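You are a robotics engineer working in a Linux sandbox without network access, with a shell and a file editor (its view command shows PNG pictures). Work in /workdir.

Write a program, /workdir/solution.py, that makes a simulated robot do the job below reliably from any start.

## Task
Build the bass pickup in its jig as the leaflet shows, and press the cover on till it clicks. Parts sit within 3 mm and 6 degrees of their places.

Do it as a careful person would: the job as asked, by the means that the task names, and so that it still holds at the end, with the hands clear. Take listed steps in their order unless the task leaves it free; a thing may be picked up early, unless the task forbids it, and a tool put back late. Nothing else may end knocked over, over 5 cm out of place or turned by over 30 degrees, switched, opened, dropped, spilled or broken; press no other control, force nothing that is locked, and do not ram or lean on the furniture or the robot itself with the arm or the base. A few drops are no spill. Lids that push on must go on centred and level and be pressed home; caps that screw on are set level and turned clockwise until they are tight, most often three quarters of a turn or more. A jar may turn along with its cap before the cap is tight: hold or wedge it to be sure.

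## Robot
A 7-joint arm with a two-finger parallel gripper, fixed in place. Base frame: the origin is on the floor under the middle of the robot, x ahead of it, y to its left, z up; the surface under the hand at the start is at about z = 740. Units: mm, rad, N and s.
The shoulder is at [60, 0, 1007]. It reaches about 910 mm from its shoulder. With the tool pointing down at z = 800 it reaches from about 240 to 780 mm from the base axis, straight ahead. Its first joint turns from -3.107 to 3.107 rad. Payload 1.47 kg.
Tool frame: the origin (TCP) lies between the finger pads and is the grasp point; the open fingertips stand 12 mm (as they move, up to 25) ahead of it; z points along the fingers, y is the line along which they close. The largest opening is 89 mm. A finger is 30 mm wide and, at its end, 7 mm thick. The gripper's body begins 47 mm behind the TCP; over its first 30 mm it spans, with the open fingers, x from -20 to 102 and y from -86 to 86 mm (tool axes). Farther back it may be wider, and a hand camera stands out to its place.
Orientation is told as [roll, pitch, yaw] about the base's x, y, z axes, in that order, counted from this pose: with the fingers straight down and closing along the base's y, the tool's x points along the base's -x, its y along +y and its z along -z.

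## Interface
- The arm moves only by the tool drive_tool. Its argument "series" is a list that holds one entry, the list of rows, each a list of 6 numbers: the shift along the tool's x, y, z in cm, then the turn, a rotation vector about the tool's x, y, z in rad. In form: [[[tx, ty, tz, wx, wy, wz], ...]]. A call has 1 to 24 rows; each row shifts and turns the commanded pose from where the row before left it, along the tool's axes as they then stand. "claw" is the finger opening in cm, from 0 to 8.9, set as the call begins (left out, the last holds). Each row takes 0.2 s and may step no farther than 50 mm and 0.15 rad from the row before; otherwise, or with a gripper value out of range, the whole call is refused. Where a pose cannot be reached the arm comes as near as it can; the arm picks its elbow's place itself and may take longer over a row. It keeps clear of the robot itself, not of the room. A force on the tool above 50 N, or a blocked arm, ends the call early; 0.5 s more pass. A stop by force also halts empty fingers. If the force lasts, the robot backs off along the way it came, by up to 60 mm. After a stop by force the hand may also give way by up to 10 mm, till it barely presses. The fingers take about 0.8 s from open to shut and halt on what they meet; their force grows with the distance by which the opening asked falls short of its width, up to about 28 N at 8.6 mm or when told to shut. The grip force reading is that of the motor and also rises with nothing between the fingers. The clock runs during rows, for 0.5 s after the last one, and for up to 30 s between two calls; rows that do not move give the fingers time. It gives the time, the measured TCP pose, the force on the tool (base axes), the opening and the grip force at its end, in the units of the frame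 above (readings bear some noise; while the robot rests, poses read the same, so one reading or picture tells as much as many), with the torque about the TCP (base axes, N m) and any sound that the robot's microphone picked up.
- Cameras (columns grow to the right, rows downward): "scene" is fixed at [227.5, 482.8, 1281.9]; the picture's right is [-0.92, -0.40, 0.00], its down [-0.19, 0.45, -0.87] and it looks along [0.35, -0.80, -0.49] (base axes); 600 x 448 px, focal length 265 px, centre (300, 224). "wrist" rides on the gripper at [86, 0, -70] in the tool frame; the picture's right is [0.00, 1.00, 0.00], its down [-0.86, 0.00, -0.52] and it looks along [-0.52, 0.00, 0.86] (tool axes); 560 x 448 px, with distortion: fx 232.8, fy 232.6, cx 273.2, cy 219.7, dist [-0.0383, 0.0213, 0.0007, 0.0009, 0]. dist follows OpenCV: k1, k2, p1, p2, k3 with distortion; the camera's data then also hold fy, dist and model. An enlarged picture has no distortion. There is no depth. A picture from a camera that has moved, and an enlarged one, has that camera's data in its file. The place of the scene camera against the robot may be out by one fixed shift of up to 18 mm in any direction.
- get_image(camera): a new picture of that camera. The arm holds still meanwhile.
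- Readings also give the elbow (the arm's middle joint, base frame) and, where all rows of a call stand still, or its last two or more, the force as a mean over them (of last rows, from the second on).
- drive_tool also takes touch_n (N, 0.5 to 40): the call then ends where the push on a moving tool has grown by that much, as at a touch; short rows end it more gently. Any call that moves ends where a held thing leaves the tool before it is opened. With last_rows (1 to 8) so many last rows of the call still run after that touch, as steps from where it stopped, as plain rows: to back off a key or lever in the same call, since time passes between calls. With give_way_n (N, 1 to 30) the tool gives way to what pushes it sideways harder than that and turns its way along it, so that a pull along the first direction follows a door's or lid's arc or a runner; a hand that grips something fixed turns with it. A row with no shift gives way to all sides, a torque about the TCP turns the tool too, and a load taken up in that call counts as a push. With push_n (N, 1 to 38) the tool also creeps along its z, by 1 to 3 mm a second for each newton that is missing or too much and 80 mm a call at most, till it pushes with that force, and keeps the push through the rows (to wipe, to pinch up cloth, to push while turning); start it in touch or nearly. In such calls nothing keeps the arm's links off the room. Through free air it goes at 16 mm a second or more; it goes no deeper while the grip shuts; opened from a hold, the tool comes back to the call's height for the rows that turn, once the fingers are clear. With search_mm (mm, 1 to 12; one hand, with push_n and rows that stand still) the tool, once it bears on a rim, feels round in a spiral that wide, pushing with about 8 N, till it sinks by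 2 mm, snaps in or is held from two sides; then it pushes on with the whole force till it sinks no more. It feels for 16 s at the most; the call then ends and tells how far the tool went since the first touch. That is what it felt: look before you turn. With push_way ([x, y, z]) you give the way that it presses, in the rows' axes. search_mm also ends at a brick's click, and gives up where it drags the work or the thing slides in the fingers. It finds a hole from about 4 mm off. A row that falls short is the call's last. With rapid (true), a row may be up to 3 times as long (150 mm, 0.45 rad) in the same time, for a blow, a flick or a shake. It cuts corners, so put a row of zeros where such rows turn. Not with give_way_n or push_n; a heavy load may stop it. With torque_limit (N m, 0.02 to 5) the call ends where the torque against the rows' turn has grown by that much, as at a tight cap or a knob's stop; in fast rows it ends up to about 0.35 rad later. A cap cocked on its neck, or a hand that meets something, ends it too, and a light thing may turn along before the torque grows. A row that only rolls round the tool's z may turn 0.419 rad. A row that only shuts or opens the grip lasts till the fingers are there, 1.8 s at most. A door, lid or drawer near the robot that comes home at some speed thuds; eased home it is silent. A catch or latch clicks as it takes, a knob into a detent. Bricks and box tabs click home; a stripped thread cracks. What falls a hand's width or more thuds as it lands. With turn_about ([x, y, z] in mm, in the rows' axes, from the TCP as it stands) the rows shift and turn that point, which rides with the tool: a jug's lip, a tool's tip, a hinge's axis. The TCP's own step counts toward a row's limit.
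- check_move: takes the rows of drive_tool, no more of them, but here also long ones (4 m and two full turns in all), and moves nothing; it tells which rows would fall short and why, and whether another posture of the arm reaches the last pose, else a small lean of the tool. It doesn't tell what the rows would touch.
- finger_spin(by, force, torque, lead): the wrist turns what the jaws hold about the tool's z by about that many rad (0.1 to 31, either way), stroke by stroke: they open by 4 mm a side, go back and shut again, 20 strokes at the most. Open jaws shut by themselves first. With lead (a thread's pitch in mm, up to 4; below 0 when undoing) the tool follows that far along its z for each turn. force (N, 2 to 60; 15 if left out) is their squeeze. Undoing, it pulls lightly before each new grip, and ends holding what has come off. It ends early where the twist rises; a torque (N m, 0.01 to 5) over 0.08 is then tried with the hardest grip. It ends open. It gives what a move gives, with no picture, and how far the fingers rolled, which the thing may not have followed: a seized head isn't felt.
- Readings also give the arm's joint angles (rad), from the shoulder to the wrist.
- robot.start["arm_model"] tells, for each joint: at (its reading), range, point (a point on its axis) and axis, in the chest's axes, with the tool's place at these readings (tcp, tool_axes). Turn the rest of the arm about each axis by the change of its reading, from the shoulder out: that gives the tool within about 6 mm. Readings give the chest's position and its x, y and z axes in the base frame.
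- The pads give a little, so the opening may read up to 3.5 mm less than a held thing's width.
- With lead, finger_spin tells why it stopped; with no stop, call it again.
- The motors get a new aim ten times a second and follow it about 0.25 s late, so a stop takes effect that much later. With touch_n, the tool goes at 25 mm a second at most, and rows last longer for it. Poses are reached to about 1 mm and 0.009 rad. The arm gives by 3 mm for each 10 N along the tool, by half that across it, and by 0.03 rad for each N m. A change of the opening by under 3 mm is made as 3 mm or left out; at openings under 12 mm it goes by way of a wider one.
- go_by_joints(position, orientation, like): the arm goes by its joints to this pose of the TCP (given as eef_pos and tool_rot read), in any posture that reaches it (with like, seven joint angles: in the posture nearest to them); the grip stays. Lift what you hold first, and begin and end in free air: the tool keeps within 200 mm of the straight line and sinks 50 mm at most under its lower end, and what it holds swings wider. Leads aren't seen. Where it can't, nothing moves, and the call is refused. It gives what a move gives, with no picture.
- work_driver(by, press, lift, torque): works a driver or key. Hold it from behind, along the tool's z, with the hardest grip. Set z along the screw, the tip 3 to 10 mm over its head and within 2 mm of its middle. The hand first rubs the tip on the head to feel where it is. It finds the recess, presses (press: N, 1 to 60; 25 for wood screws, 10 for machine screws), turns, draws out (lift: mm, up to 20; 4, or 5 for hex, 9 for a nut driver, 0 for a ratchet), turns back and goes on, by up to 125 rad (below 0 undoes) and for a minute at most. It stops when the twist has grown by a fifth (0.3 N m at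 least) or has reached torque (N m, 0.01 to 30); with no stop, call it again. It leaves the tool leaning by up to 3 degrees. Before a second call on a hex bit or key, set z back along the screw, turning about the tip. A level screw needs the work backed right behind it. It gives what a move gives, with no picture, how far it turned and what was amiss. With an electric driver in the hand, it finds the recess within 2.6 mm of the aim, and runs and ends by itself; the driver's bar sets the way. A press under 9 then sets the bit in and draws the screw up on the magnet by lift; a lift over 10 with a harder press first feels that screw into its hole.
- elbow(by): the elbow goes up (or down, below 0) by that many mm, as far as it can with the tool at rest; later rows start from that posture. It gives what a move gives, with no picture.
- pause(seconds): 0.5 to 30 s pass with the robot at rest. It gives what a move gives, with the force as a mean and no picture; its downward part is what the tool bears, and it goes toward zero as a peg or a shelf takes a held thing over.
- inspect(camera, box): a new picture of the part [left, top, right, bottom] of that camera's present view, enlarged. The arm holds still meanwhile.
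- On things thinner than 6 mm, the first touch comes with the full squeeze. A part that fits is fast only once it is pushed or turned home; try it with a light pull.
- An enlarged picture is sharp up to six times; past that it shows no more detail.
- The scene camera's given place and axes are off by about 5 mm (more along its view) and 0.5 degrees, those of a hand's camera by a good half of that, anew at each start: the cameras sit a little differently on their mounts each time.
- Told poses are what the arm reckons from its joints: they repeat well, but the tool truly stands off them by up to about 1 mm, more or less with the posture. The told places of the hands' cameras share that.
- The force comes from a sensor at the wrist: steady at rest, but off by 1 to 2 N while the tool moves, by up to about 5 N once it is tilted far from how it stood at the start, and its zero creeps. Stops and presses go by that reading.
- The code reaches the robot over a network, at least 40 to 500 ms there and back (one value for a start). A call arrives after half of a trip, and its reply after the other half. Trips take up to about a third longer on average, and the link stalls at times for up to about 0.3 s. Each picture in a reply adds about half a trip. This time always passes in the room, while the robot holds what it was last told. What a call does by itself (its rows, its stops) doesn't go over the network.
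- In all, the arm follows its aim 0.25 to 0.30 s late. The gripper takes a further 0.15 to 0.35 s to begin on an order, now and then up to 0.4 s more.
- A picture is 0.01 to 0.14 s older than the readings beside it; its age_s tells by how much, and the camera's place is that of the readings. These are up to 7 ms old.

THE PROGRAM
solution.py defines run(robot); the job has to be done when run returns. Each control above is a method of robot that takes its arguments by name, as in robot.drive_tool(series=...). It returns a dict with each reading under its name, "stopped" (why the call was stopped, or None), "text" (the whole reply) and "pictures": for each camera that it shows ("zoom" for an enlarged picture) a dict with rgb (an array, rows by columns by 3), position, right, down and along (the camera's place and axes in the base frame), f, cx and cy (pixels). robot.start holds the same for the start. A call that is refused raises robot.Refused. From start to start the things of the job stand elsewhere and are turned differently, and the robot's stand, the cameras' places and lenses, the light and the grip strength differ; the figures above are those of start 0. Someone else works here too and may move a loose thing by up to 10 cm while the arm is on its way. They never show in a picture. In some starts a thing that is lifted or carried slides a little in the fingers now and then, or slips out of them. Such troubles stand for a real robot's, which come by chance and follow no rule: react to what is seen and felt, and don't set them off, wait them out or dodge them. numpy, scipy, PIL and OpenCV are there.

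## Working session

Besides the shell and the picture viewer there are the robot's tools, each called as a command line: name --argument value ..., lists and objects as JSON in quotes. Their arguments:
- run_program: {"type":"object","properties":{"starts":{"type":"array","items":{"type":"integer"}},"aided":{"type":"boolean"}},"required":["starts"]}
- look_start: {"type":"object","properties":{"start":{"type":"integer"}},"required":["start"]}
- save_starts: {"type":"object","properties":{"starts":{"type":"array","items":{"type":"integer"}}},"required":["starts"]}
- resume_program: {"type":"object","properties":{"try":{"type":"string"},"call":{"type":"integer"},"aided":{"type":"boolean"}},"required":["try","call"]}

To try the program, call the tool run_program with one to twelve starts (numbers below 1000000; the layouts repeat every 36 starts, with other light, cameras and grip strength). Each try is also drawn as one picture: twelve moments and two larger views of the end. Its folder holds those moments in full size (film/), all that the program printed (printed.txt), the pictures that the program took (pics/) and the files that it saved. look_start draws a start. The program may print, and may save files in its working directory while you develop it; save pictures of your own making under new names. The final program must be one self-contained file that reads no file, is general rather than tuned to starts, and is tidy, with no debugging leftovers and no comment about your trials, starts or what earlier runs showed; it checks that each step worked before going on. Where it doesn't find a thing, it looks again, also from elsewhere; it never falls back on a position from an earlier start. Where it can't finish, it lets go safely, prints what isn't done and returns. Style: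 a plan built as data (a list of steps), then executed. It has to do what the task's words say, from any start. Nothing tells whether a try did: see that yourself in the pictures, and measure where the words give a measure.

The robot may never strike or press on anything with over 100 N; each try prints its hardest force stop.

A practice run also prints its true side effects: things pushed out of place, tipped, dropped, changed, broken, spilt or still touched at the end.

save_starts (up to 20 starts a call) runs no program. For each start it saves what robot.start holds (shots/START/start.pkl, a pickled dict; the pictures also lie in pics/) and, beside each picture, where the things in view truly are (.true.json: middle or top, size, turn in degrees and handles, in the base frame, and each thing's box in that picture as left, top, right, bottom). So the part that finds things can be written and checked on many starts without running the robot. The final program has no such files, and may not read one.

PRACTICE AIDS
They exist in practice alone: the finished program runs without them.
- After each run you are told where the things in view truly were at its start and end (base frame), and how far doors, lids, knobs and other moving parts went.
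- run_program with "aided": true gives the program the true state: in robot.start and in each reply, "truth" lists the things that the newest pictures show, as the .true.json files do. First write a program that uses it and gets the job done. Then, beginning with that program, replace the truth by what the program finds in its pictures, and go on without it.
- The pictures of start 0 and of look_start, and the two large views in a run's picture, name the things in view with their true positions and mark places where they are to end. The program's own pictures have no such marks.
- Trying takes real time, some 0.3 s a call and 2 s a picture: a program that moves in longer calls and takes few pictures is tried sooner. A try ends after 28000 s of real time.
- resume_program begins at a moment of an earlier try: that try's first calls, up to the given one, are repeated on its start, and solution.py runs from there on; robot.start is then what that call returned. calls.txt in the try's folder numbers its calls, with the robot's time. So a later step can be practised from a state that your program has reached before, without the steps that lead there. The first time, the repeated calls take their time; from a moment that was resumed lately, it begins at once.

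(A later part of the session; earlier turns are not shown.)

```bash
cd /workdir && cat src/30_vision.py src/35_finding.py
```

```text
# ---------------------------------------------------------------- pictures

DIRECTIONS = 12
LEVEL = (20, 20, 0.05, 0.002, 0.002, 0.3)       # how far a fit may shift and turn a thing
ANYHOW = (10, 10, 10, 0.2, 0.2, 0.2)


def camera_pose(picture):
    axes = np.column_stack([picture["right"], picture["down"], picture["along"]])
    return frame(picture["position"], Rotation.from_matrix(axes).as_rotvec())


@dataclass
class Camera:
    """What is known of the hand camera."""
    mount: np.ndarray                   # its pose in the tool frame
    bench_tint: np.ndarray = None       # the bench's colour as it sees it


class View:
    """An enlarged picture of the hand camera, with the pose of the tool that took it."""

    def __init__(self, picture, tool, opening, camera):
        self.rgb, self.tool, self.camera = picture["rgb"], tool, camera
        self.focus, self.axis = picture["f"], np.array([picture["cx"], picture["cy"]])
        self.limit = np.array(self.rgb.shape[1::-1]) - 1
        self.fingers = finger_boxes(tool, opening)
        self.smooth = cv2.GaussianBlur(self.rgb.astype(np.float32), (0, 0), 0.8)
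        grain = np.median(np.linalg.norm(self.smooth[2:] - self.smooth[:-2], axis=2)) / 2
        self.faint = max(1.0, 2.5 * grain)      # grey levels per pixel that still count as an edge
        self.maps = {}

    @property
    def pose(self):
        return self.tool @ self.camera.mount

    @property
    def eye(self):
        return self.pose[:3, 3]

    def project(self, points):
        pose = self.pose
        local = (points - pose[:3, 3]) @ pose[:3, :3]
        return self.axis + self.focus * local[..., :2] / np.maximum(local[..., 2:], 1.0)

    def rays(self, pixels):
        local = np.concatenate([(pixels - self.axis) / self.focus, np.ones_like(pixels[..., :1])], -1)
        return unit(local @ self.pose[:3, :3].T)

    def at_height(self, pixels, z):
        rays = self.rays(pixels)
        return self.eye + rays * (z - self.eye[2]) / rays[..., 2:]

    def inside(self, pixels, margin=0):
        return ((pixels >= margin) & (pixels <= self.limit - margin)).all(-1)

    def sample(self, image, pixels, *layer):
        u, v = np.moveaxis(np.clip(np.rint(pixels), 0, self.limit).astype(int), -1, 0)
        return image[(*layer, v, u)]

    def scale(self, place):
        """Pixels per mm at that place."""
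        return self.focus / np.linalg.norm(place - self.eye)

    def hidden(self, points, boxes):
        """Which points lie behind one of the boxes."""
        hidden = np.zeros(points.shape[:-1], bool)
        u, v = np.moveaxis(self.project(points), -1, 0).copy()
        for (pose, low, high), (left, top), (right, bottom) in self.in_sight(boxes):
            near = (u > left) & (u < right) & (v > top) & (v < bottom)
            eye = (self.eye - pose[:3, 3]) @ pose[:3, :3]
            way = pose[:3, :3].T @ (points[near] - self.eye).T + 1e-9
            a, b = (low - eye)[:, None] / way, (high - eye)[:, None] / way
            enter, leave = np.minimum(a, b).max(0), np.maximum(a, b).min(0)
            hidden[near] |= (enter < leave) & (leave > 0) & (enter < 0.992)
        return hidden

    def in_sight(self, boxes):
        """The boxes that show in the picture, each with its least and greatest pixel."""
        pixels = self.project(corners(boxes)).reshape(-1, 8, 2) if boxes else ()
        return [(box, ends.min(0), ends.max(0)) for box, ends in zip(boxes, pixels)
                if (ends.max(0) > 0).all() and (ends.min(0) < self.limit).all()]

    def tint(self):
        """Log red and log blue over green, which shade hardly changes."""
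        log = np.log(cv2.GaussianBlur(self.smooth, (0, 0), 1.0) + 8)
        return log[..., ::2] - log[..., 1:2]

    def mask(self, colour):
        if colour not in self.maps:
            red, blue = np.moveaxis(self.tint() - self.camera.bench_tint, -1, 0)
            wood = (red > 0.16) & (blue < -0.13) & (red < 0.3 - 0.8 * blue)
            plate = (red > 0.45) & ~wood
            grey = (red + 0.6 * blue > 0.085) & ~wood & ~plate
            other = wood | plate | grey
            self.maps.update(wood=wood, red=plate, grey=grey, other=other, bench=~other)
        return self.maps[colour]

    def edge_map(self, reach):
        """For each direction, how plain an edge across it lies within reach pixels."""
        if reach not in self.maps:
            gx, gy = (cv2.Sobel(self.smooth, -1, *order, scale=1 / 8) for order in ((1, 0), (0, 1)))
            xx, xy, yy = (cv2.GaussianBlur((a * b).sum(2), (0, 0), 0.8) for a, b in ((gx, gx), (gx, gy), (gy, gy)))
            strength = np.sqrt(np.hypot(xx - yy, 2 * xy))
            plain = np.clip((strength - 0.5 * self.faint) / (strength + 1.5 * self.faint), 0, 1)
            plain *= (strength / np.maximum(cv2.dilate(strength, np.ones((3, 3))), 1e-6)) ** 2
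            doubled = np.arctan2(2 * xy, xx - yy)
            disc = cv2.getStructuringElement(cv2.MORPH_ELLIPSE, (2 * reach + 1,) * 2)
            layers = []
            for angle in np.arange(DIRECTIONS) * 2 * np.pi / DIRECTIONS:
                layer = cv2.dilate(plain * np.maximum(np.cos(doubled - angle), 0) ** 3, disc)
                layers.append(np.uint8(255 * cv2.GaussianBlur(layer, (0, 0), 0.3 + reach / 2)))
            self.maps[reach] = np.array(layers)
        return self.maps[reach]

    def outline(self, shape, poses, thin=1):
        """The shape's edge points at these poses: places, pixels, normals in the picture, and which face the camera."""
        edges, axes, origins = shape.edges[::thin], poses[:, :3, :3], poses[:, None, :3, 3]
        if shape.round:
            side = unit(np.cross(axes[..., 2], self.eye - origins[:, 0]))
            axes = np.stack([np.cross(side, axes[..., 2]), side, axes[..., 2]], -1)
        points, tangents, wall, face = (edges[:, i:i + 3] @ axes.transpose(0, 2, 1) for i in (0, 3, 6, 9))
        points = points + origins
        pixels = self.project(points)
        along = unit(self.project(points + 0.1 * tangents) - pixels)
        to_eye = unit(self.eye - points)
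        facing = np.maximum((wall * to_eye).sum(-1), (face * to_eye).sum(-1)) > 0.12
        return points, pixels, along[..., ::-1] * (-1, 1), facing & self.inside(pixels, 4)

    def nearest_edges(self, pixels, normals, spread):
        """For each pixel, the way along its normal to the likeliest edge, and how plain that is."""
        steps = np.arange(-int(2.5 * spread) - 2, int(2.5 * spread) + 2.1, 0.5)
        across = pixels[:, None] + steps[:, None] * normals[:, None]
        along = normals[:, None, ::-1] * (-1, 1)
        colours = sum(cv2.remap(self.smooth, np.float32(across + k * along), None, cv2.INTER_LINEAR,
                                borderMode=cv2.BORDER_REPLICATE) for k in (-1.5, 0, 1.5)) / 3
        slope = np.linalg.norm(colours[:, 4:] - colours[:, :-4], axis=2) / 2
        before, here, after = slope[:, :-2], slope[:, 1:-1], slope[:, 2:]
        plain = np.clip((here - 0.5 * self.faint) / (here + 1.5 * self.faint), 0, 1) * (here >= before) * (here > after)
        rows, best = np.arange(len(pixels)), (plain * np.exp(-0.5 * (steps[3:-3] / spread) ** 2)).argmax(1)
        before, here, after = before[rows, best], here[rows, best], after[rows, best]
        between = np.clip(0.25 * (before - after) / np.minimum(before - 2 * here + after, -1e-6), -0.5, 0.5)
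        return steps[3:-3][best] + between, plain[rows, best]


def rate(shape, poses, view, tolerance, boxes=()):
    """For many poses at once, how much of the shape's outline has an edge within the tolerance (mm)."""
    edges = view.edge_map(max(1, round(tolerance * view.scale(poses[0, :3, 3]))))
    found, sought = [], []
    for first in range(0, len(poses), 4000):
        points, pixels, normals, shown = view.outline(shape, poses[first:first + 4000], max(1, len(shape.edges) // 70))
        shown &= ~view.hidden(points, boxes)
        direction = np.rint(np.arctan2(normals[..., 1], normals[..., 0]) / np.pi * DIRECTIONS).astype(int)
        found.extend((view.sample(edges, pixels, direction % DIRECTIONS) * shown).sum(1) / 255)
        sought.extend(shown.sum(1))
    return found / np.maximum(sought, max(1, 0.6 * max(sought)))


def pulls(shape, pose, view, spread, boxes, axes):
    """For each point of the outline that shows: how it moves across itself as the shape shifts along and turns about
    the axes, how far off its edge lies, what weight that has, and whether the edge counts as found."""
    points, pixels, normals, shown = (a[0] for a in view.outline(shape, pose[None]))
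    shown &= ~view.hidden(points, boxes)
    if not shown.any():
        return np.empty((0, 9))
    points, pixels, normals = points[shown], pixels[shown], normals[shown]
    centre = apply(pose, shape.middle)
    scale = view.scale(centre)
    width = max(1.2, spread * scale)
    ways, plain = view.nearest_edges(pixels, normals, width)
    by_shift = np.column_stack([((view.project(points + 0.01 * a) - pixels) * normals).sum(1) * 100 for a in axes.T])
    weights = plain / (1 + (1.5 * ways / width) ** 2) ** 2 / width
    found = np.clip(3 * plain - 0.5, 0, 1) * np.exp(-0.5 * (ways / max(1.0, 0.2 * scale)) ** 2)
    return np.column_stack([by_shift, np.cross((points - centre) @ axes, by_shift), ways, weights, found])


def fit(shape, pose, views, slack, search=1.5, boxes=(), axes=None):
    """Draws the shape onto the edges within about search mm. The slack tells how far it is likely to
    shift along and turn about the axes. Gives the pose and the share of the outline that was found."""
    axes = np.eye(3) if axes is None else axes[:3, :3]
    stiffness = np.diag(1 / np.square(slack))
    start, centre, change = pose, apply(pose, shape.middle), np.zeros(6)
    screens = {view: [box for box, _, _ in view.in_sight([*view.fingers, *boxes])] for view in views}
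    for spread in search * 0.65 ** np.arange(9):
        rows = np.vstack([pulls(shape, pose, view, spread, screens[view], axes) for view in views])
        if len(rows) < 8:
            return start, 0.0
        slopes, (ways, weights, found) = rows[:, :6], rows[:, 6:].T
        change += np.linalg.solve(stiffness + slopes.T @ (slopes * weights[:, None]),
                                  slopes.T @ (ways * weights) - stiffness @ change)
        pose = frame(centre + axes @ change[:3], axes @ change[3:]) @ frame(-centre) @ start
    return pose, found.sum() / max(len(found), 0.25 * len(shape.edges) * len(views))


def variations(pose, about, **ranges):
    """The pose, shifted along (x, y, z) and turned about (rx, ry, rz) the axes of another in every combination."""
    steps = np.array(list(itertools.product(*(ranges.get(k, [0.0]) for k in ("x", "y", "z", "rx", "ry", "rz")))))
    moves = np.tile(np.eye(4), (len(steps), 1, 1))
    moves[:, :3, 3], moves[:, :3, :3] = steps[:, :3], Rotation.from_rotvec(steps[:, 3:]).as_matrix()
    return about @ moves @ inverse(about) @ pose


def span(limit, spacing):
    return spacing * np.arange(-round(limit / spacing), round(limit / spacing) + 1)


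def better(*fits):
    return max(fits, key=lambda f: f[1])


def best_fit(shape, poses, view, slack, tolerance, boxes=(), axes=None, tries=3):
    """Rates the poses, fits the best few that differ, and gives the best of those fits."""
    rating = rate(shape, poses, view, tolerance, boxes)
    ends = np.array([[-shape.size[0] / 2, 0, 0, 1], [shape.size[0] / 2, 0, 0, 1], [0, 0, shape.size[2], 1]])
    marks = (poses @ (ends * (not shape.round, 1, 1, 1)).T).reshape(len(poses), -1)
    fits = []
    for _ in range(min(tries, len(poses))):
        best = rating.argmax()
        fits.append(fit(shape, poses[best], [view], slack, tolerance, boxes, axes))
        rating[np.abs(marks - marks[best]).max(1) < 2 * tolerance] = -1
    return better(*fits)


# ---------------------------------------------------------------- finding things

CELL = 2.0
CELLS = np.stack(np.meshgrid(np.arange(220, 960, CELL), np.arange(-540, 540, CELL), indexing="ij"), -1)
PLAIN, LIKELY = 0.8, 0.62       # shares of the outline


def turns(rolls=(0,), pitches=(0,), yaws=(0,)):
    return Rotation.from_euler("xyz", list(itertools.product(rolls, pitches, yaws))).as_matrix()


def resting(shape, places, axes):
    """Poses with each of the axes, with the shape's middle over each of the places and its lowest point level with it."""
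    origins = -axes @ shape.middle
    origins[:, 2] = -(axes[:, 2] @ shape.skin.T).min(1)
    poses = np.tile(np.eye(4), (len(places), len(axes), 1, 1))
    poses[..., :3, :3], poses[..., :3, 3] = axes, origins + np.array(places)[:, None]
    return poses.reshape(-1, 4, 4)


def around(place, reach, spacing):
    return np.array(grid(span(reach, spacing), span(reach, spacing))) + place[:2]


def gap_under(thing, boxes):
    skin = thing.skin()
    return (skin - on_top(skin[:, :2], boxes, thing.centre[2]))[:, 2].min()


def can_rest(thing, boxes):
    """Whether the thing is neither in the air nor inside something. A pole that leans needs something to lean on."""
    nearest = box_distance(thing.skin(), boxes).min()
    propped = not thing.shape.round or tilt(thing.attitude()[0]) < 0.1 or nearest < 2
    return propped and nearest > -3.5 and min(nearest, abs(thing.skin()[:, 2].min() - BENCH)) < (3 if thing.shape.round else 12)


def settle(thing, views, boxes):
    """Pictures tell little about distance and slight tilts, so a thing that nearly rests or is nearly level is taken to be so."""
    level = tilt(thing.attitude()[0]) < (0.15 if thing.shape.round else 0.055)
    thing = thing.levelled() if level else thing
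    gap, ray = gap_under(thing, boxes), thing.centre - views[0].eye
    if abs(gap) < 6:
        thing = Thing(thing.kind, shifted(thing.pose, -gap * ray / ray[2]))
    pose, share = fit(thing.shape, thing.pose, views, LEVEL if level else (3, 3, 0.3, 0.03, 0.03, 0.05), 0.8, boxes)
    return pose, share * can_rest(Thing(thing.kind, pose), boxes)


def search(kind, places, view, boxes, yaw=None):
    """Fits a thing that stands, leans or lies on one of the places, perhaps near a known yaw."""
    shape = SHAPES[kind]
    if shape.round:
        ways = [turns(), turns((0,), (np.pi / 2,), span(1.5, 0.17))]
        if len(places) < 500:
            ways.append(turns((0,), (0.25, 0.5, 0.75, 1.0, 1.3), span(3.0, 0.33)))
    elif yaw is None:
        ways = [turns((roll,), (0,), span(np.pi / 2, 0.06)) for roll in (0, np.pi / 2)[:1 + shape.reversible]]
    else:
        ways = [turns(span(0.3, 0.1), span(0.28, 0.07), yaw + span(0.1, 0.05))]
    fits = [best_fit(shape, resting(shape, places, way), view, ANYHOW, 1.5 if shape.round else 2.5, boxes) for way in ways]
    return better(*(settle(Thing(kind, pose), [view], boxes) for pose, _ in fits))


def locate(thing, view, boxes, may_lean=True):
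    """Fits a thing near its present pose: level, unless a leaning one fits clearly better."""
    shape, level = thing.shape, thing.levelled()
    guesses = variations(shifted(level.pose, -gap_under(level, boxes) * UP), frame(thing.centre),
                         x=span(4, 1), y=span(4, 1), rz=span(0.08, 0.027))
    pose, share = best_fit(shape, guesses, view, LEVEL, 1.3, boxes, tries=2)
    if share < PLAIN and may_lean:
        places = around(thing.centre, 10, 2 if shape.round else 3)
        places = np.column_stack([places, np.full(len(places), thing.skin()[:, 2].min())])
        as_it_was = Thing(thing.kind, fit(shape, thing.pose, [view], ANYHOW, 2.5, boxes)[0])
        other = better(settle(as_it_was, [view], boxes), search(thing.kind, places, view, boxes, heading(pose)))
        if other[1] > share + 0.08:
            return other
    return pose, share


class Ground:
    """The bench as seen from above, put together from several views."""

    def __init__(self, views, known=()):
        self.views, self.known = views, []
        self.open = [np.ones(view.rgb.shape[:2], np.uint8) for view in views]     # pixels that no known thing covers
        self.unseen = self.shows(10, "bench", "other").sum(0) < 0.9
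        for thing in known:
            self.add(thing)

    def add(self, thing):
        self.known.append(thing)
        for view, pixels in zip(self.views, self.open):
            for pose, low, high in thing.boxes():
                outline = view.project(corners([(pose, np.subtract(low, (2, 2, 0)), np.add(high, (2, 2, 1)))]))
                cv2.fillConvexPoly(pixels, cv2.convexHull(np.int32(np.rint(outline))), 0)

    def shows(self, height, *colours):
        """For each colour and cell, the share of the views that show it at that height over the bench."""
        counts, seen = np.zeros((len(colours), *CELLS.shape[:2]), np.float32), 0
        cells = np.array(grid((0, 50), (0, 50)))
        places = np.column_stack([CELLS[0, 0] + CELL * cells[:, ::-1], np.full(4, BENCH + height)])
        for view, pixels in zip(self.views, self.open):
            local = apply(inverse(view.pose), places)
            warp = cv2.getPerspectiveTransform(np.float32(cells), np.float32(view.axis + view.focus * local[:, :2] / local[:, 2:]))
            layers = [cv2.warpPerspective(np.float32(layer), warp, CELLS.shape[1::-1], flags=cv2.WARP_INVERSE_MAP | cv2.INTER_LINEAR)
                      for layer in (pixels, *(pixels * view.mask(colour) for colour in colours))]
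            seen, counts = seen + layers[0], counts + layers[1:]
        return counts / np.maximum(seen, 0.9)

    def guesses(self, kind, count, least):
        """Level poses where the kind's colour has about its outline, the best first."""
        shape = SHAPES[kind]
        half = np.array(shape.size[:2]) / 2
        inner, outer = self.shows(shape.size[2], shape.colour, "other") ** 2
        ticks = span(np.hypot(*half) + 7, CELL)
        offsets = np.stack(np.meshgrid(ticks, ticks, indexing="ij"), -1)
        yaws, scores = [0.0] if shape.round else np.arange(0, np.pi, 0.1), []
        for yaw in yaws:
            local = offsets @ frame(turn=yaw * UP)[:2, :2]
            beyond = np.linalg.norm(local, axis=2) - half[0] if shape.round else (np.abs(local) - half).max(2)
            body, ring = np.float32(beyond < -1), np.float32(abs(beyond - 4.5) < 2.5)
            scores.append(cv2.filter2D(inner, -1, body / body.sum()) - 0.8 * cv2.filter2D(outer + self.unseen, -1, ring / ring.sum()))
        score, way = np.max(scores, 0), np.argmax(scores, 0)
        for _ in range(count):
            best = np.unravel_index(score.argmax(), score.shape)
            if score[best] < least:
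                return
            yield Thing(kind, frame((*CELLS[best], BENCH), yaws[way[best]] * UP))
            score[np.linalg.norm(CELLS - CELLS[best], axis=2) < max(half[1], 8)] = 0

    def best_views(self, thing):
        """The two nearest of the views that show most of the thing."""
        shares = {view: view.inside(view.project(thing.skin()[::5]), 4).mean() for view in self.views}
        views = sorted(self.views, key=lambda view: 0.2 / view.scale(thing.centre) - shares[view])
        return [view for view in views[:2] if shares[view] > 0.3]

    def find(self, kind, count):
        """Adds up to that many things of the kind, if they are plain to see."""
        shape = SHAPES[kind]
        least_colour, least_share = (0.96, 0.45) if shape.round else (0.6, 0.7)
        for thing in self.guesses(kind, count + 3, least_colour):
            same = [other for other in self.known if other.kind == kind]
            views = self.best_views(thing)
            if count and views and box_distance(thing.centre[None], boxes_of(same))[0] > 3:
                may_lean = shape.colour != "wood" and not shape.round
                thing.pose, share = better(*(locate(thing, view, boxes_of(self.known), may_lean) for view in views))
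                note("guess", views[0], [thing], share)
                if share > least_share:
                    self.add(thing)
                    count -= 1

    def remainder(self):
        """The cells of large unknown things or out of sight, and those of each small unknown thing."""
        other = np.maximum(*(self.shows(height, "other")[0] for height in (6, 18))) > 0.6
        patches, count = ndimage.label(ndimage.binary_opening(other, np.ones((2, 2))) | self.unseen, np.ones((3, 3)))
        areas = np.bincount(patches.ravel()) * CELL ** 2
        small = [i for i in np.argsort(-areas) if i and 30 < areas[i] < 3000 and not self.unseen[patches == i].any()]
        return (areas[patches] > 30) & (patches > 0) & ~np.isin(patches, small), [patches == i for i in small]
```

```bash
cd /workdir && cat src/40_hand.py src/50_calibration.py src/55_survey.py
```

```text
# ---------------------------------------------------------------- the arm

TRAVEL = BENCH + 100.0      # at this height the TCP and what it holds pass over everything on the bench


class Hand:
    """The arm with its gripper and its camera."""

    def __init__(self, robot):
        self.robot = robot
        self.rise = 0.0         # added to the told height, so that the bench is felt at BENCH
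        self.latched = False    # a snap has been heard, and no pop since
        self.read(robot.start)
        picture = robot.start["pictures"]["wrist"]
        self.told_mount = inverse(self.pose) @ camera_pose(picture)
        self.camera = Camera(self.told_mount)
        self.focus, self.axis = picture["f"], np.array([picture["cx"], picture["cy"]])
        self.picture_size = np.array(picture["rgb"].shape[1::-1])

    def read(self, reply):
        self.reply, self.opening = reply, reply["opening"]
        turn = Rotation.from_euler("xyz", reply["tool_rot"]).as_rotvec()
        self.pose = frame(reply["eef_pos"] + self.rise * UP, turn) @ FINGERS_DOWN
        self.force = np.array(reply.get("mean force", reply["wrist_force"]))
        heard = str(reply.get("heard"))
        self.latched = (self.latched or "snap" in heard) and "pop" not in heard

    @property
    def place(self):
        return self.pose[:3, 3]

    def drive(self, rows, **options):
        """Runs the rows and tells why they were cut short, if they were."""
        for first in range(0, len(rows), 24):
            try:
                self.read(self.robot.drive_tool(series=[np.array(rows[first:first + 24]).tolist()], **options))
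            except self.robot.Refused as reason:
                raise Trouble(f"a move was refused: {reason}") from reason
            if self.reply["stopped"]:
                break
        return self.reply["stopped"]

    def rows_through(self, goals, stride):
        """Rows along straight lines, turning the way round that the last joint allows."""
        wound = np.pi - self.reply["joint angles"][6]
        twists = [wound + (twist(self.pose) - wound + np.pi) % (2 * np.pi) - np.pi, *map(twist, goals)]
        corners = [np.r_[pose[:3, 3], turn + bearing(pose[:3, 3]), yaw_and_lean(pose)[1]]
                   for pose, turn in zip([self.pose, *goals], twists)]
        poses = [self.pose]
        for a, b in zip(corners, corners[1:]):
            count = int(max(np.linalg.norm((b - a)[:3]) / stride, (abs(b - a)[3] + np.linalg.norm((b - a)[4:])) / 0.14)) + 1
            poses += [tool_pose(p[:3], p[3], p[4:]) for p in np.linspace(a, b, count + 1)[1:]]
        return [np.r_[move[:3, 3] / 10, turn_of(move)] for move in (inverse(a) @ b for a, b in zip(poses, poses[1:]))]

    def go(self, *goals, stride=40.0, within=2.0, **options):
        """Moves through free air and checks that it has arrived."""
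        for _ in range(3):
            stopped = self.drive([*self.rows_through(goals, stride), np.zeros(6)], **options)
            if stopped and "left the tool" not in stopped:
                raise Trouble(f"the arm was stopped: {stopped}")
            miss = inverse(goals[-1]) @ self.pose
            if np.linalg.norm(miss[:3, 3]) < within and np.linalg.norm(turn_of(miss)) < within / 100:
                return
            say("miss", miss[:3, 3], turn_of(miss), self.reply["joint angles"], self.reply["text"][:200])
            goals = goals[-1:]
        raise Trouble("the arm does not get there")

    def travel(self, goal, **options):
        """Up, across and down."""
        stops = []
        if np.linalg.norm((goal - self.pose)[:2]) > 8:
            stops = [shifted(pose, (TRAVEL - pose[2, 3]) * UP) for pose in (self.pose, goal) if pose[2, 3] < TRAVEL - 5]
        self.go(*stops, goal, **options)

    def unwind(self, goal):
        """Goes high above the bench to the goal, into the posture with the elbow up and the upper arm unrolled."""
        self.lift(max(0, goal[2, 3] - self.place[2]))
        posture = [bearing(goal[:3, 3]), 0.3, 0, 1.8, 0, 1.2, np.pi - twist(goal)]
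        angles = Rotation.from_matrix((goal @ FINGERS_DOWN)[:3, :3]).as_euler("xyz")
        with suppress(self.robot.Refused):
            self.read(self.robot.go_by_joints(position=goal[:3, 3].tolist(), orientation=angles.tolist(), like=posture))

    def lift(self, height):
        """Goes straight up, as far as the arm can."""
        top = self.place[2] + height
        for _ in range(2):
            if top - self.place[2] > 3:
                self.shift((top - self.place[2]) * UP, stride=10 + height / 8)

    def shift(self, by, stride=10.0, **options):
        """Shifts the commanded pose, which keeps a fine setting as it is."""
        count = int(np.linalg.norm(by) / stride) + 1
        return self.drive([np.r_[by @ self.pose[:3, :3] / count / 10, 0, 0, 0]] * count + [np.zeros(6)], **options)

    def touch(self, by, force=3.0):
        """Creeps on until it touches something, and tells whether it did."""
        return bool(self.shift(by, stride=max(1.5, np.linalg.norm(by) / 22), touch_n=force))

    def press(self, place, yaw, opening, force):
        """Presses on that place with the fingertips, and tells how much higher it feels after that."""
        aim = tool_pose(place + fingertip(opening) * UP, yaw)
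        self.travel(shifted(aim, 16 * UP), claw=opening / 10)
        touched = self.touch(aim[:3, 3] - 8 * UP - self.place)
        first = self.place[2] - aim[2, 3]
        if touched and force:
            self.drive([np.zeros(6)] * 6, push_n=force)
            say("push", force, round(self.place[2] - aim[2, 3], 2), self.force, self.latched)
            self.shift((4 + 0.3 * force) * UP)
            self.touch(aim[:3, 3] - 8 * UP - self.place)
        higher = self.place[2] - aim[2, 3]
        say("press", round(first, 2), round(higher, 2), self.force, (self.place - aim[:3, 3])[:2])
        self.lift(16)
        return higher

    def grip(self, opening):
        self.drive([np.zeros(6)] * 2, claw=np.clip(opening, 0, 89) / 10)

    def picture(self, centre, width):
        """An enlarged picture about that pixel."""
        half = self.picture_size / self.picture_size[0] * np.clip(width, 94, self.picture_size[0]) / 2
        centre = np.clip(centre, half, self.picture_size - half)
        box = np.rint([*(centre - half), *(centre + half)]).astype(int).tolist()
        return View(self.robot.inspect(camera="wrist", box=box)["pictures"]["zoom"], self.pose, self.opening, self.camera)

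    def look(self, points, margin=8.0):
        """An enlarged picture that shows the points with a margin (mm) around them."""
        local = apply(inverse(self.pose @ self.camera.mount), points)
        pixels = self.axis + self.focus * local[:, :2] / local[:, 2:]
        extent = np.ptp(pixels, axis=0) + 2 * margin * self.focus / local[:, 2].mean()
        return self.picture((pixels.min(0) + pixels.max(0)) / 2, (extent / self.picture_size).max() * self.picture_size[0])


# ---------------------------------------------------------------- the camera's true seat

def calibrate(hand, jig):
    """Looks at the jig from several sides to find out how the camera sits on the gripper."""
    marks = np.array([(x, y, JIG_FLOOR) for x, y in grid((-60, 60), (-35, 35))])
    sights = []
    for yaw, back, side, height in ((0.5, 0, 0, 75), (1.0, 0, 0, 75), (1.5, 0, 0, 75),
                                    (0.5, 50, 40, 170), (0.5, -30, -50, 120)):
        hand.travel(tool_pose(jig.centre + height * UP, yaw * np.pi) @ frame((back, side, 0)))
        view = hand.look(jig.skin(), 15)
        guesses = variations(jig.pose, jig.pose, x=span(18, 2), y=span(18, 2), z=span(15, 3), rz=span(0.03, 0.03))
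        pose, share = best_fit(jig.shape, guesses, view, ANYHOW, 2.0)
        note("calibration", view, [Thing("jig", pose)], share)
        if share > 0.7:
            sights.append((view, view.project(apply(pose, marks))))
    if len(sights) < 4:
        raise Trouble("the jig is not plain enough to set the camera by")

    def trial(change):
        hand.camera.mount = hand.told_mount @ frame(change[:3], change[3:6] / 200)
        return jig.pose @ frame((*change[6:8], 0), (0, 0, change[8] / 60))

    def misses(change):
        places = apply(trial(change), marks)
        return np.concatenate([0.02 * change[:6], *((view.project(places) - pixels).ravel() / view.scale(jig.centre)
                                                    for view, pixels in sights)])

    result = least_squares(misses, np.zeros(9), loss="soft_l1", f_scale=0.3)
    jig.pose = trial(result.x)
    say("calibration", result.x.round(2), np.abs(result.fun[6:]).reshape(-1, 8).max(1).round(2))


def feel_height(hand, jig):
    """Touches the jig's floor, so that heights as seen and as felt agree."""
    higher = hand.press(apply(jig.pose, JIG_FLOOR * UP), np.pi / 2, 0, 0)
    if abs(higher) > 6:
        raise Trouble("the jig is not as high as it looks")
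    hand.rise -= higher
    hand.camera.mount = shifted(hand.camera.mount, -higher * UP)
    say("rise", hand.rise)
    hand.shift(30 * UP)


def set_up(hand, ground):
    """Finds the jig, with its y axis toward the robot, and sets the camera by it."""
    jig = next(ground.guesses("jig", 1, 0.4), None)
    if jig is None:
        raise Trouble("the jig is not to be seen")
    calibrate(hand, jig)
    feel_height(hand, jig)
    return jig


# ---------------------------------------------------------------- the bench

STOCK = {"stand": 1, "cover": 1, "plate": 1, "rest": 1, "coil": 2, "magnet": 1, "pole": 8}


def overview(hand, aside):
    """Pictures of the whole bench from above, every part of it from two sides. The stops lie that far aside."""
    stops = [(450, y) for y in (-330, -110, 110, 330)] + [(630, 310), (690, 110), (690, -110), (630, -310)]
    stops = np.add(stops, (0, aside))
    hand.unwind(tool_pose((*stops[0], BENCH + 260), np.pi / 2))
    views = []
    for yaw, way in ((np.pi / 2, 1), (1.5 * np.pi, -1)):
        for x, y in stops[::way]:
            hand.travel(tool_pose((x, y, BENCH + 260), yaw), stride=48, within=40)
            views.append(hand.picture(np.array([hand.axis[0] - 30 * way * (x > 500), 0]), 280))
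            note("overview", views[-1])
    hand.camera.bench_tint = np.median([view.tint()[::8, ::8] for view in views], (0, 1, 2))
    return views


class Bench:
    """What stands where."""

    def __init__(self, hand):
        self.hand, self.jig, self.things = hand, None, []
        self.clutter = np.empty((0, 3))     # points on top of all else that is in the way
        self.patches = []                   # cells of small things that are not recognised
        self.sound = False                  # all has been as expected since the last survey
        self.asides = itertools.cycle((0, 35, -35))     # each survey looks from other places

    def loose(self, kind):
        return [thing for thing in self.things if thing.kind == kind and not thing.placed]

    def missing(self, kind):
        return STOCK[kind] - sum(thing.kind == kind for thing in self.things)

    def others(self, thing):
        return [other for other in self.things if other is not thing]

    def survey(self, wanted):
        """Finds everything anew, and takes more pains over poles and the wanted kind."""
        views = overview(self.hand, next(self.asides))
        if self.jig is None:
            self.jig = set_up(self.hand, Ground(views))
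        ground = Ground(views, [self.jig, *(thing for thing in self.things if thing.placed)])
        self.things = ground.known
        for kind in STOCK:
            ground.find(kind, self.missing(kind))
        self.chart(ground)
        for kind in dict.fromkeys((wanted, "pole")):
            self.hunt(kind, ground)
        self.chart(ground)
        self.sound = True
        say("survey", " ".join(f"{t.kind}({t.centre[0]:.0f},{t.centre[1]:.0f},{np.degrees(tilt(t.pose)):.0f})" for t in self.things if not t.placed))

    def chart(self, ground):
        """Takes large unknown things to rise as steeply as the leaflet, and small ones to be low."""
        large, self.patches = ground.remainder()
        heights = np.where(large, 30 + 1.75 * CELL * ndimage.distance_transform_edt(large), 11.0 * sum(self.patches))
        points = np.dstack([CELLS, BENCH + heights])
        self.clutter = np.vstack([points[::2, ::2][large[::2, ::2]], points[(heights > 0) & ~large]])

    def hunt(self, kind, ground):
        """Takes close looks for missing things: at unknown patches, then on top of other things."""
        shape = SHAPES[kind]
        spacing = 2.0 if shape.round else 3.0
        areas = [around(CELLS[cells].mean(0), np.ptp(CELLS[cells], axis=0).max() / 4 + 10, spacing) for cells in self.patches[:8]]
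        for thing in sorted(self.things, key=lambda t: t.shape.size[0] * t.shape.size[1]):
            if not thing.placed and not thing.shape.round:
                length, width = thing.shape.size[:2]
                areas.append(apply(thing.pose, [(*p, 0) for p in grid(span(length / 2, spacing), span(width / 2, spacing))])[:, :2])
        for area in areas:
            if self.missing(kind) and (thing := self.examine(kind, area)):
                ground.add(thing)

    def examine(self, kind, area):
        """Looks for a thing of the kind whose middle is in the area. One pose has to fit from three sides."""
        shape, boxes = SHAPES[kind], boxes_of(self.things)
        places = on_top(area, boxes)
        views = [self.look_down(places, np.pi / 2, shape.size[0] / 2 + 10)]
        pose, share = search(kind, places, views[0], boxes)
        thing = Thing(kind, pose)
        note("examine", views[0], [thing], share, self.things)
        if share < 0.4:
            return None
        views += [self.look_down(thing.skin(), turn, 15) for turn in (np.pi, 1.5 * np.pi)]
        poses = [pose, *(locate(thing, view, boxes)[0] for view in views[1:])]
        fits = [Thing(kind, fit(shape, pose, views, ANYHOW, 2.0, boxes)[0]) for pose in poses]
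        first = share
        thing.pose, share = better(*(settle(fitted, views, boxes) for fitted in fits))
        for view in views[1:]: note("second look", view, [thing], share)
        say("examine", kind, round(first, 2), show(thing.pose), round(share, 2))
        return thing if share > LIKELY - 0.1 else None

    def look_down(self, points, turn, margin):
        """A close picture of the points, with the tool at that twist."""
        place = (points.min(0) + points.max(0)) / 2
        place[2] = TRAVEL
        place[:2] = SHOULDER[:2] + (place - SHOULDER)[:2] * np.clip(np.hypot(*(place - SHOULDER)[:2]), 290, 680) / np.hypot(*(place - SHOULDER)[:2])
        self.hand.travel(tool_pose(place, bearing(place) + turn), claw=8.9, within=20)
        return self.hand.look(points, margin)

    def free_spots(self, thing):
        """Places within easy reach that lie far from everything, the roomiest first."""
        spots = np.array(grid(range(360, 641, 20), range(-380, 301, 20)), float)
        taken = np.vstack([self.clutter, *(other.skin() for other in self.others(thing))])
        room = KDTree(taken[:, :2]).query(spots)[0]
        merit = np.minimum(room, 110) - 0.05 * np.linalg.norm(spots - self.jig.centre[:2], axis=1)
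        return [(*spots[i], BENCH) for i in np.argsort(-merit)[:60:6]]
```

```bash
cd /workdir && cat src/60_grasps.py
```

```text
# ---------------------------------------------------------------- choosing a grasp

@dataclass
class Handling:
    depth: float        # how far the fingertips reach down the part's sides
    spare: float        # how much wider than the part the fingers open
    offset: float       # how far off its middle ...
    pitch: float        # ... and how slanted it may be held when it goes into its seat
    hover: float        # height over the seat for the last look
    presses: tuple      # where along the seated part the fingertips press and feel its height ...
    opening: float      # ... and with what opening


HANDLING = {
    "plate": Handling(5.5, 7, 3.5, 0.04, 12, (-12, 12), 20),
    "magnet": Handling(5.0, 10, 19, 0.3, 12, (-18, 18), 0),
    "coil": Handling(7.0, 10, 23, 0.3, 16, (-25, 25), 0),
    "pole": Handling(9.5, 10, 3.5, 0.16, 25, (8,), 0),
    "cover": Handling(12.0, 10, 25, 0.3, 28, (0,), 38),
}
STEEP = 1.13            # the slant at which a lying pole is taken, so that it can be stood up


@dataclass
class Grasp:
    tool: np.ndarray
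    way: np.ndarray     # the direction in which the tool comes in
    opening: float
    width: float
    to_floor: bool      # the fingertips go on until they touch what the thing lies on
    direct: bool = False    # the part can go straight into its seat
    cost: float = 0.0


def squeezed(thing, tool):
    """The thing's pose in the tool frame, once the pads have centred and squared it."""
    hold = inverse(tool) @ thing.pose @ frame(thing.shape.middle)
    axes, closing = hold[:3, :3], np.array([0.0, 1.0, 0.0])
    if thing.shape.round and abs(axes[1, 2]) < 0.7:
        along = unit(axes[:, 2] * (1, 0, 1))
        axes = np.column_stack([np.cross(closing, along), closing, along])
    across = axes[:, np.abs(axes[1]).argmax()]
    axes = frame(turn=turn_between(across * np.sign(across[1]), closing))[:3, :3] @ axes
    hold[:3, :3] = max((axes * flip for flip in thing.shape.flips), key=lambda a: np.diag(a) @ (-0.1, 0.1, -1))
    hold[1, 3] = 0
    return hold @ frame(-thing.shape.middle)


def fit_for_seat(kind, hold):
    """Whether a part that is held like this can go straight into its seat."""
    handling, size = HANDLING[kind], SHAPES[kind].size
    tips = apply(inverse(hold), (0, 0, fingertip(size[1])))
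    return (abs(hold[1, 1]) > 0.95 and -hold[2, 2] > np.cos(handling.pitch) and abs(tips[0]) < handling.offset
            and size[2] - tips[2] < handling.depth + (0.0 if kind == "plate" else 3.0))


def handles(thing):
    """What the fingers may take of the thing: the pose of its middle, its size, and the depths to take it at.
    A plate can be taken by a pair of pins, and by its thin edges only where it lies flat."""
    middle, size = thing.attitude()
    depth = HANDLING[thing.kind].depth
    body = [(middle, size, (depth, 0.6 * depth) if depth > 6 else (depth,))]
    if thing.kind != "plate":
        return body
    size = np.array([PIN_WIDTH, 2 * ROW + PIN_WIDTH, PIN_TOP - COLLAR_TOP])
    pins = [(thing.pose @ frame((x, 0, PIN_TOP - size[2] / 2)), size, (size[2] - 1.5,)) for x in (-PIN, PIN)]
    return pins + body * int(tilt(middle) < 0.05)


def grip_choices(thing):
    """Ways to set the fingers on the thing: cost, the handle seen along the fingers' width, its size, offset, depth, pitch, roll."""
    choices = []
    for middle, size, depths in handles(thing):
        standing, lying = thing.shape.round and size[2] > size[0], thing.shape.round and size[2] < size[0]
        rolls = span(0.35 if size[2] > 12 and not thing.shape.round else 0.0, 0.07)
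        for spin in np.arange(0, 2 * np.pi, np.pi / (12 if standing else 2)):
            handle = middle @ frame(turn=spin * UP), size if abs(np.cos(spin)) > 0.5 else size[[1, 0, 2]]
            length, width, height = handle[1]
            if 6 < width < 80:
                offsets = span(12, 3) if length < 15 else span(length / 2 + 3, 6)
                for offset, depth, pitch, roll in itertools.product(offsets, depths, span(0.35, 0.07), rolls):
                    cost = abs(offset) / np.clip(length / 2, 5, 20) + 5 * abs(pitch) + 10 * abs(roll) + lying + 2 * (depth < depths[0])
                    choices.append((cost, *handle, offset, depth + abs(roll) * width / 2, pitch, roll))
            if lying and length > width:
                choices.append((0.0, *handle, length / 2 - 7, height, STEEP, 0.0))
    return sorted(choices, key=lambda choice: choice[0])


def grasps(thing, floor):
    """The ways to take the thing that are within reach, each after a cost that none of the later ones is below."""
    for base, handle, (length, width, height), offset, depth, pitch, roll in grip_choices(thing):
        side = np.sign(pitch) * (length > 15)       # slanted fingers take a long thing with their lower corner
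        lead = 9 * side * (pitch < STEEP)
        tool = (handle @ frame((offset + lead, 0, height / 2 - depth), (roll, pitch, 0))
                @ FINGERS_DOWN @ frame((15 * side, 0, -fingertip(width))))
        if not in_reach(tool) or not in_reach(shifted(tool, (TRAVEL - tool[2, 3]) * UP)) or lowest(body_boxes(tool)) < BENCH + 8:
            continue
        for spare in (HANDLING[thing.kind].spare, 5):
            tips = apply(tool, [(x, y * ((width + spare) / 2 + 7), fingertip(width)) for x, y in grid((-15, 15), (-1, 1))])
            too_deep = floor - tips[:, 2].min()
            bite = depth - max(0, too_deep) - abs(roll) * width / 2
            if bite > 3.2:
                grasp = Grasp(shifted(tool, max(0, too_deep) * UP), -handle[:3, 2], width + spare, width, too_deep > -0.5)
                grasp.direct = abs(roll) < 0.2 and fit_for_seat(thing.kind, squeezed(thing, grasp.tool))
                grasp.cost = (base + 0.1 * abs(twist(tool) - np.pi / 2) + 0.5 * (spare == 5) + 3 * (not grasp.direct)
                              + max(0, min(5, height) - bite))
                yield base, grasp


def room(tool, opening, shut, points):
    """How near the hand comes to the points. The body counts as 4 mm larger than it is."""
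    distances = []
    for boxes, margin in ((finger_boxes(tool, opening, shut), 0), (body_boxes(tool), 4)):
        ends = corners(boxes)
        near = points[((points > ends.min(0) - 12) & (points < ends.max(0) + 12)).all(1)]
        distances.append(box_distance(near, boxes).min() - margin if len(near) else 8.0)
    return min(distances)


def bears_on(other, thing):
    """Whether the other thing would be upset when the thing is lifted."""
    middle, size = thing.attitude()
    if other.shape.round:
        over = (middle, -size / 2 - 1.5, size / 2 + (1.5, 1.5, 30))
    else:
        over = (middle, size / 2 * (-1, -1, 1) + (1, 1, -1.5), size / 2 + (-1, -1, 30))
    return other.centre[2] > thing.centre[2] + 1 and box_distance(other.skin(), [over]).min() < 0


def alike(a, b):
    move = inverse(a) @ b
    return np.linalg.norm(move[:3, 3]) < 4 and np.linalg.norm(turn_of(move)) < 0.06


def choose_grasp(bench, thing, keep=(), failed=()):
    """The best grasp, and the parts that have to be moved away before it."""
    others = bench.others(thing)
    movable = [other for other in others if other.kind in HANDLING and not other.placed and other not in keep]
    fixed = np.vstack([bench.clutter, *(other.skin() for other in others if other not in movable)])
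    fixed = fixed[np.linalg.norm(fixed - thing.centre, axis=1) < 130 + 2 * (fixed[:, 2] - BENCH)]
    skins = {other: other.skin() for other in movable if np.linalg.norm(other.centre - thing.centre) < 160}
    on_it = {other for other in skins if bears_on(other, thing)}
    floor = max(thing.skin()[:, 2].min(), on_top(thing.centre[None, :2], boxes_of(others), thing.centre[2] - 1)[0, 2])
    best, least = None, np.inf
    for base, grasp in grasps(thing, floor):
        if base + 4 * len(on_it) >= least:
            break
        hand = shifted(grasp.tool, -1.5 * grasp.way), grasp.opening, grasp.width
        if grasp.cost >= least or (free := room(*hand, fixed)) < 0.7:
            continue
        rooms = {other: room(*hand, skin) for other, skin in skins.items()}
        in_way = on_it | {other for other in rooms if rooms[other] < 1.2}
        free = min([free, *(rooms[other] for other in rooms if other not in in_way)])
        cost = grasp.cost + 4 * len(in_way) + 0.4 * max(0, 5 - free) + 2 * sum(alike(grasp.tool, tool) for tool in failed)
        if cost < least:
            best, least = (grasp, [other for other in skins if other in in_way]), cost
    if best is None:
        raise Trouble(f"there is no room to take the {thing.kind}")
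    return best


def choose_parking(bench, thing, hold, width):
    """A pose on a free spot in which the held thing can be let go:
    upright if that can be, else tipped so that it falls upright, else on the side that it lay on."""
    points = np.vstack([bench.clutter, *(other.skin() for other in bench.others(thing))])
    as_it_lay = Thing(thing.kind, FINGERS_DOWN @ hold)
    as_it_lay = (inverse(as_it_lay.attitude()[0]) @ as_it_lay.pose)[:3, :3]
    spots = bench.free_spots(thing)
    for axes, spot, turn in itertools.product((*turns((0, -0.75, 0.75)), as_it_lay), spots, (0.5, 0.75, 1, 1.5, 0)):
        pose = resting(thing.shape, [spot], turns(yaws=(bearing(spot) + turn * np.pi,)) @ axes)[0]
        pose = shifted(pose, max(0, BENCH - lowest(finger_boxes(pose @ inverse(hold), width + 10))) * UP)
        tool = pose @ inverse(hold)
        if (tool[2, 2] < -0.6 and in_reach(tool) and lowest(body_boxes(tool)) > BENCH + 8
                and room(tool, width + 10, width, points) > 6):
            return pose
    raise Trouble(f"there is no room to put the {thing.kind} down")
```

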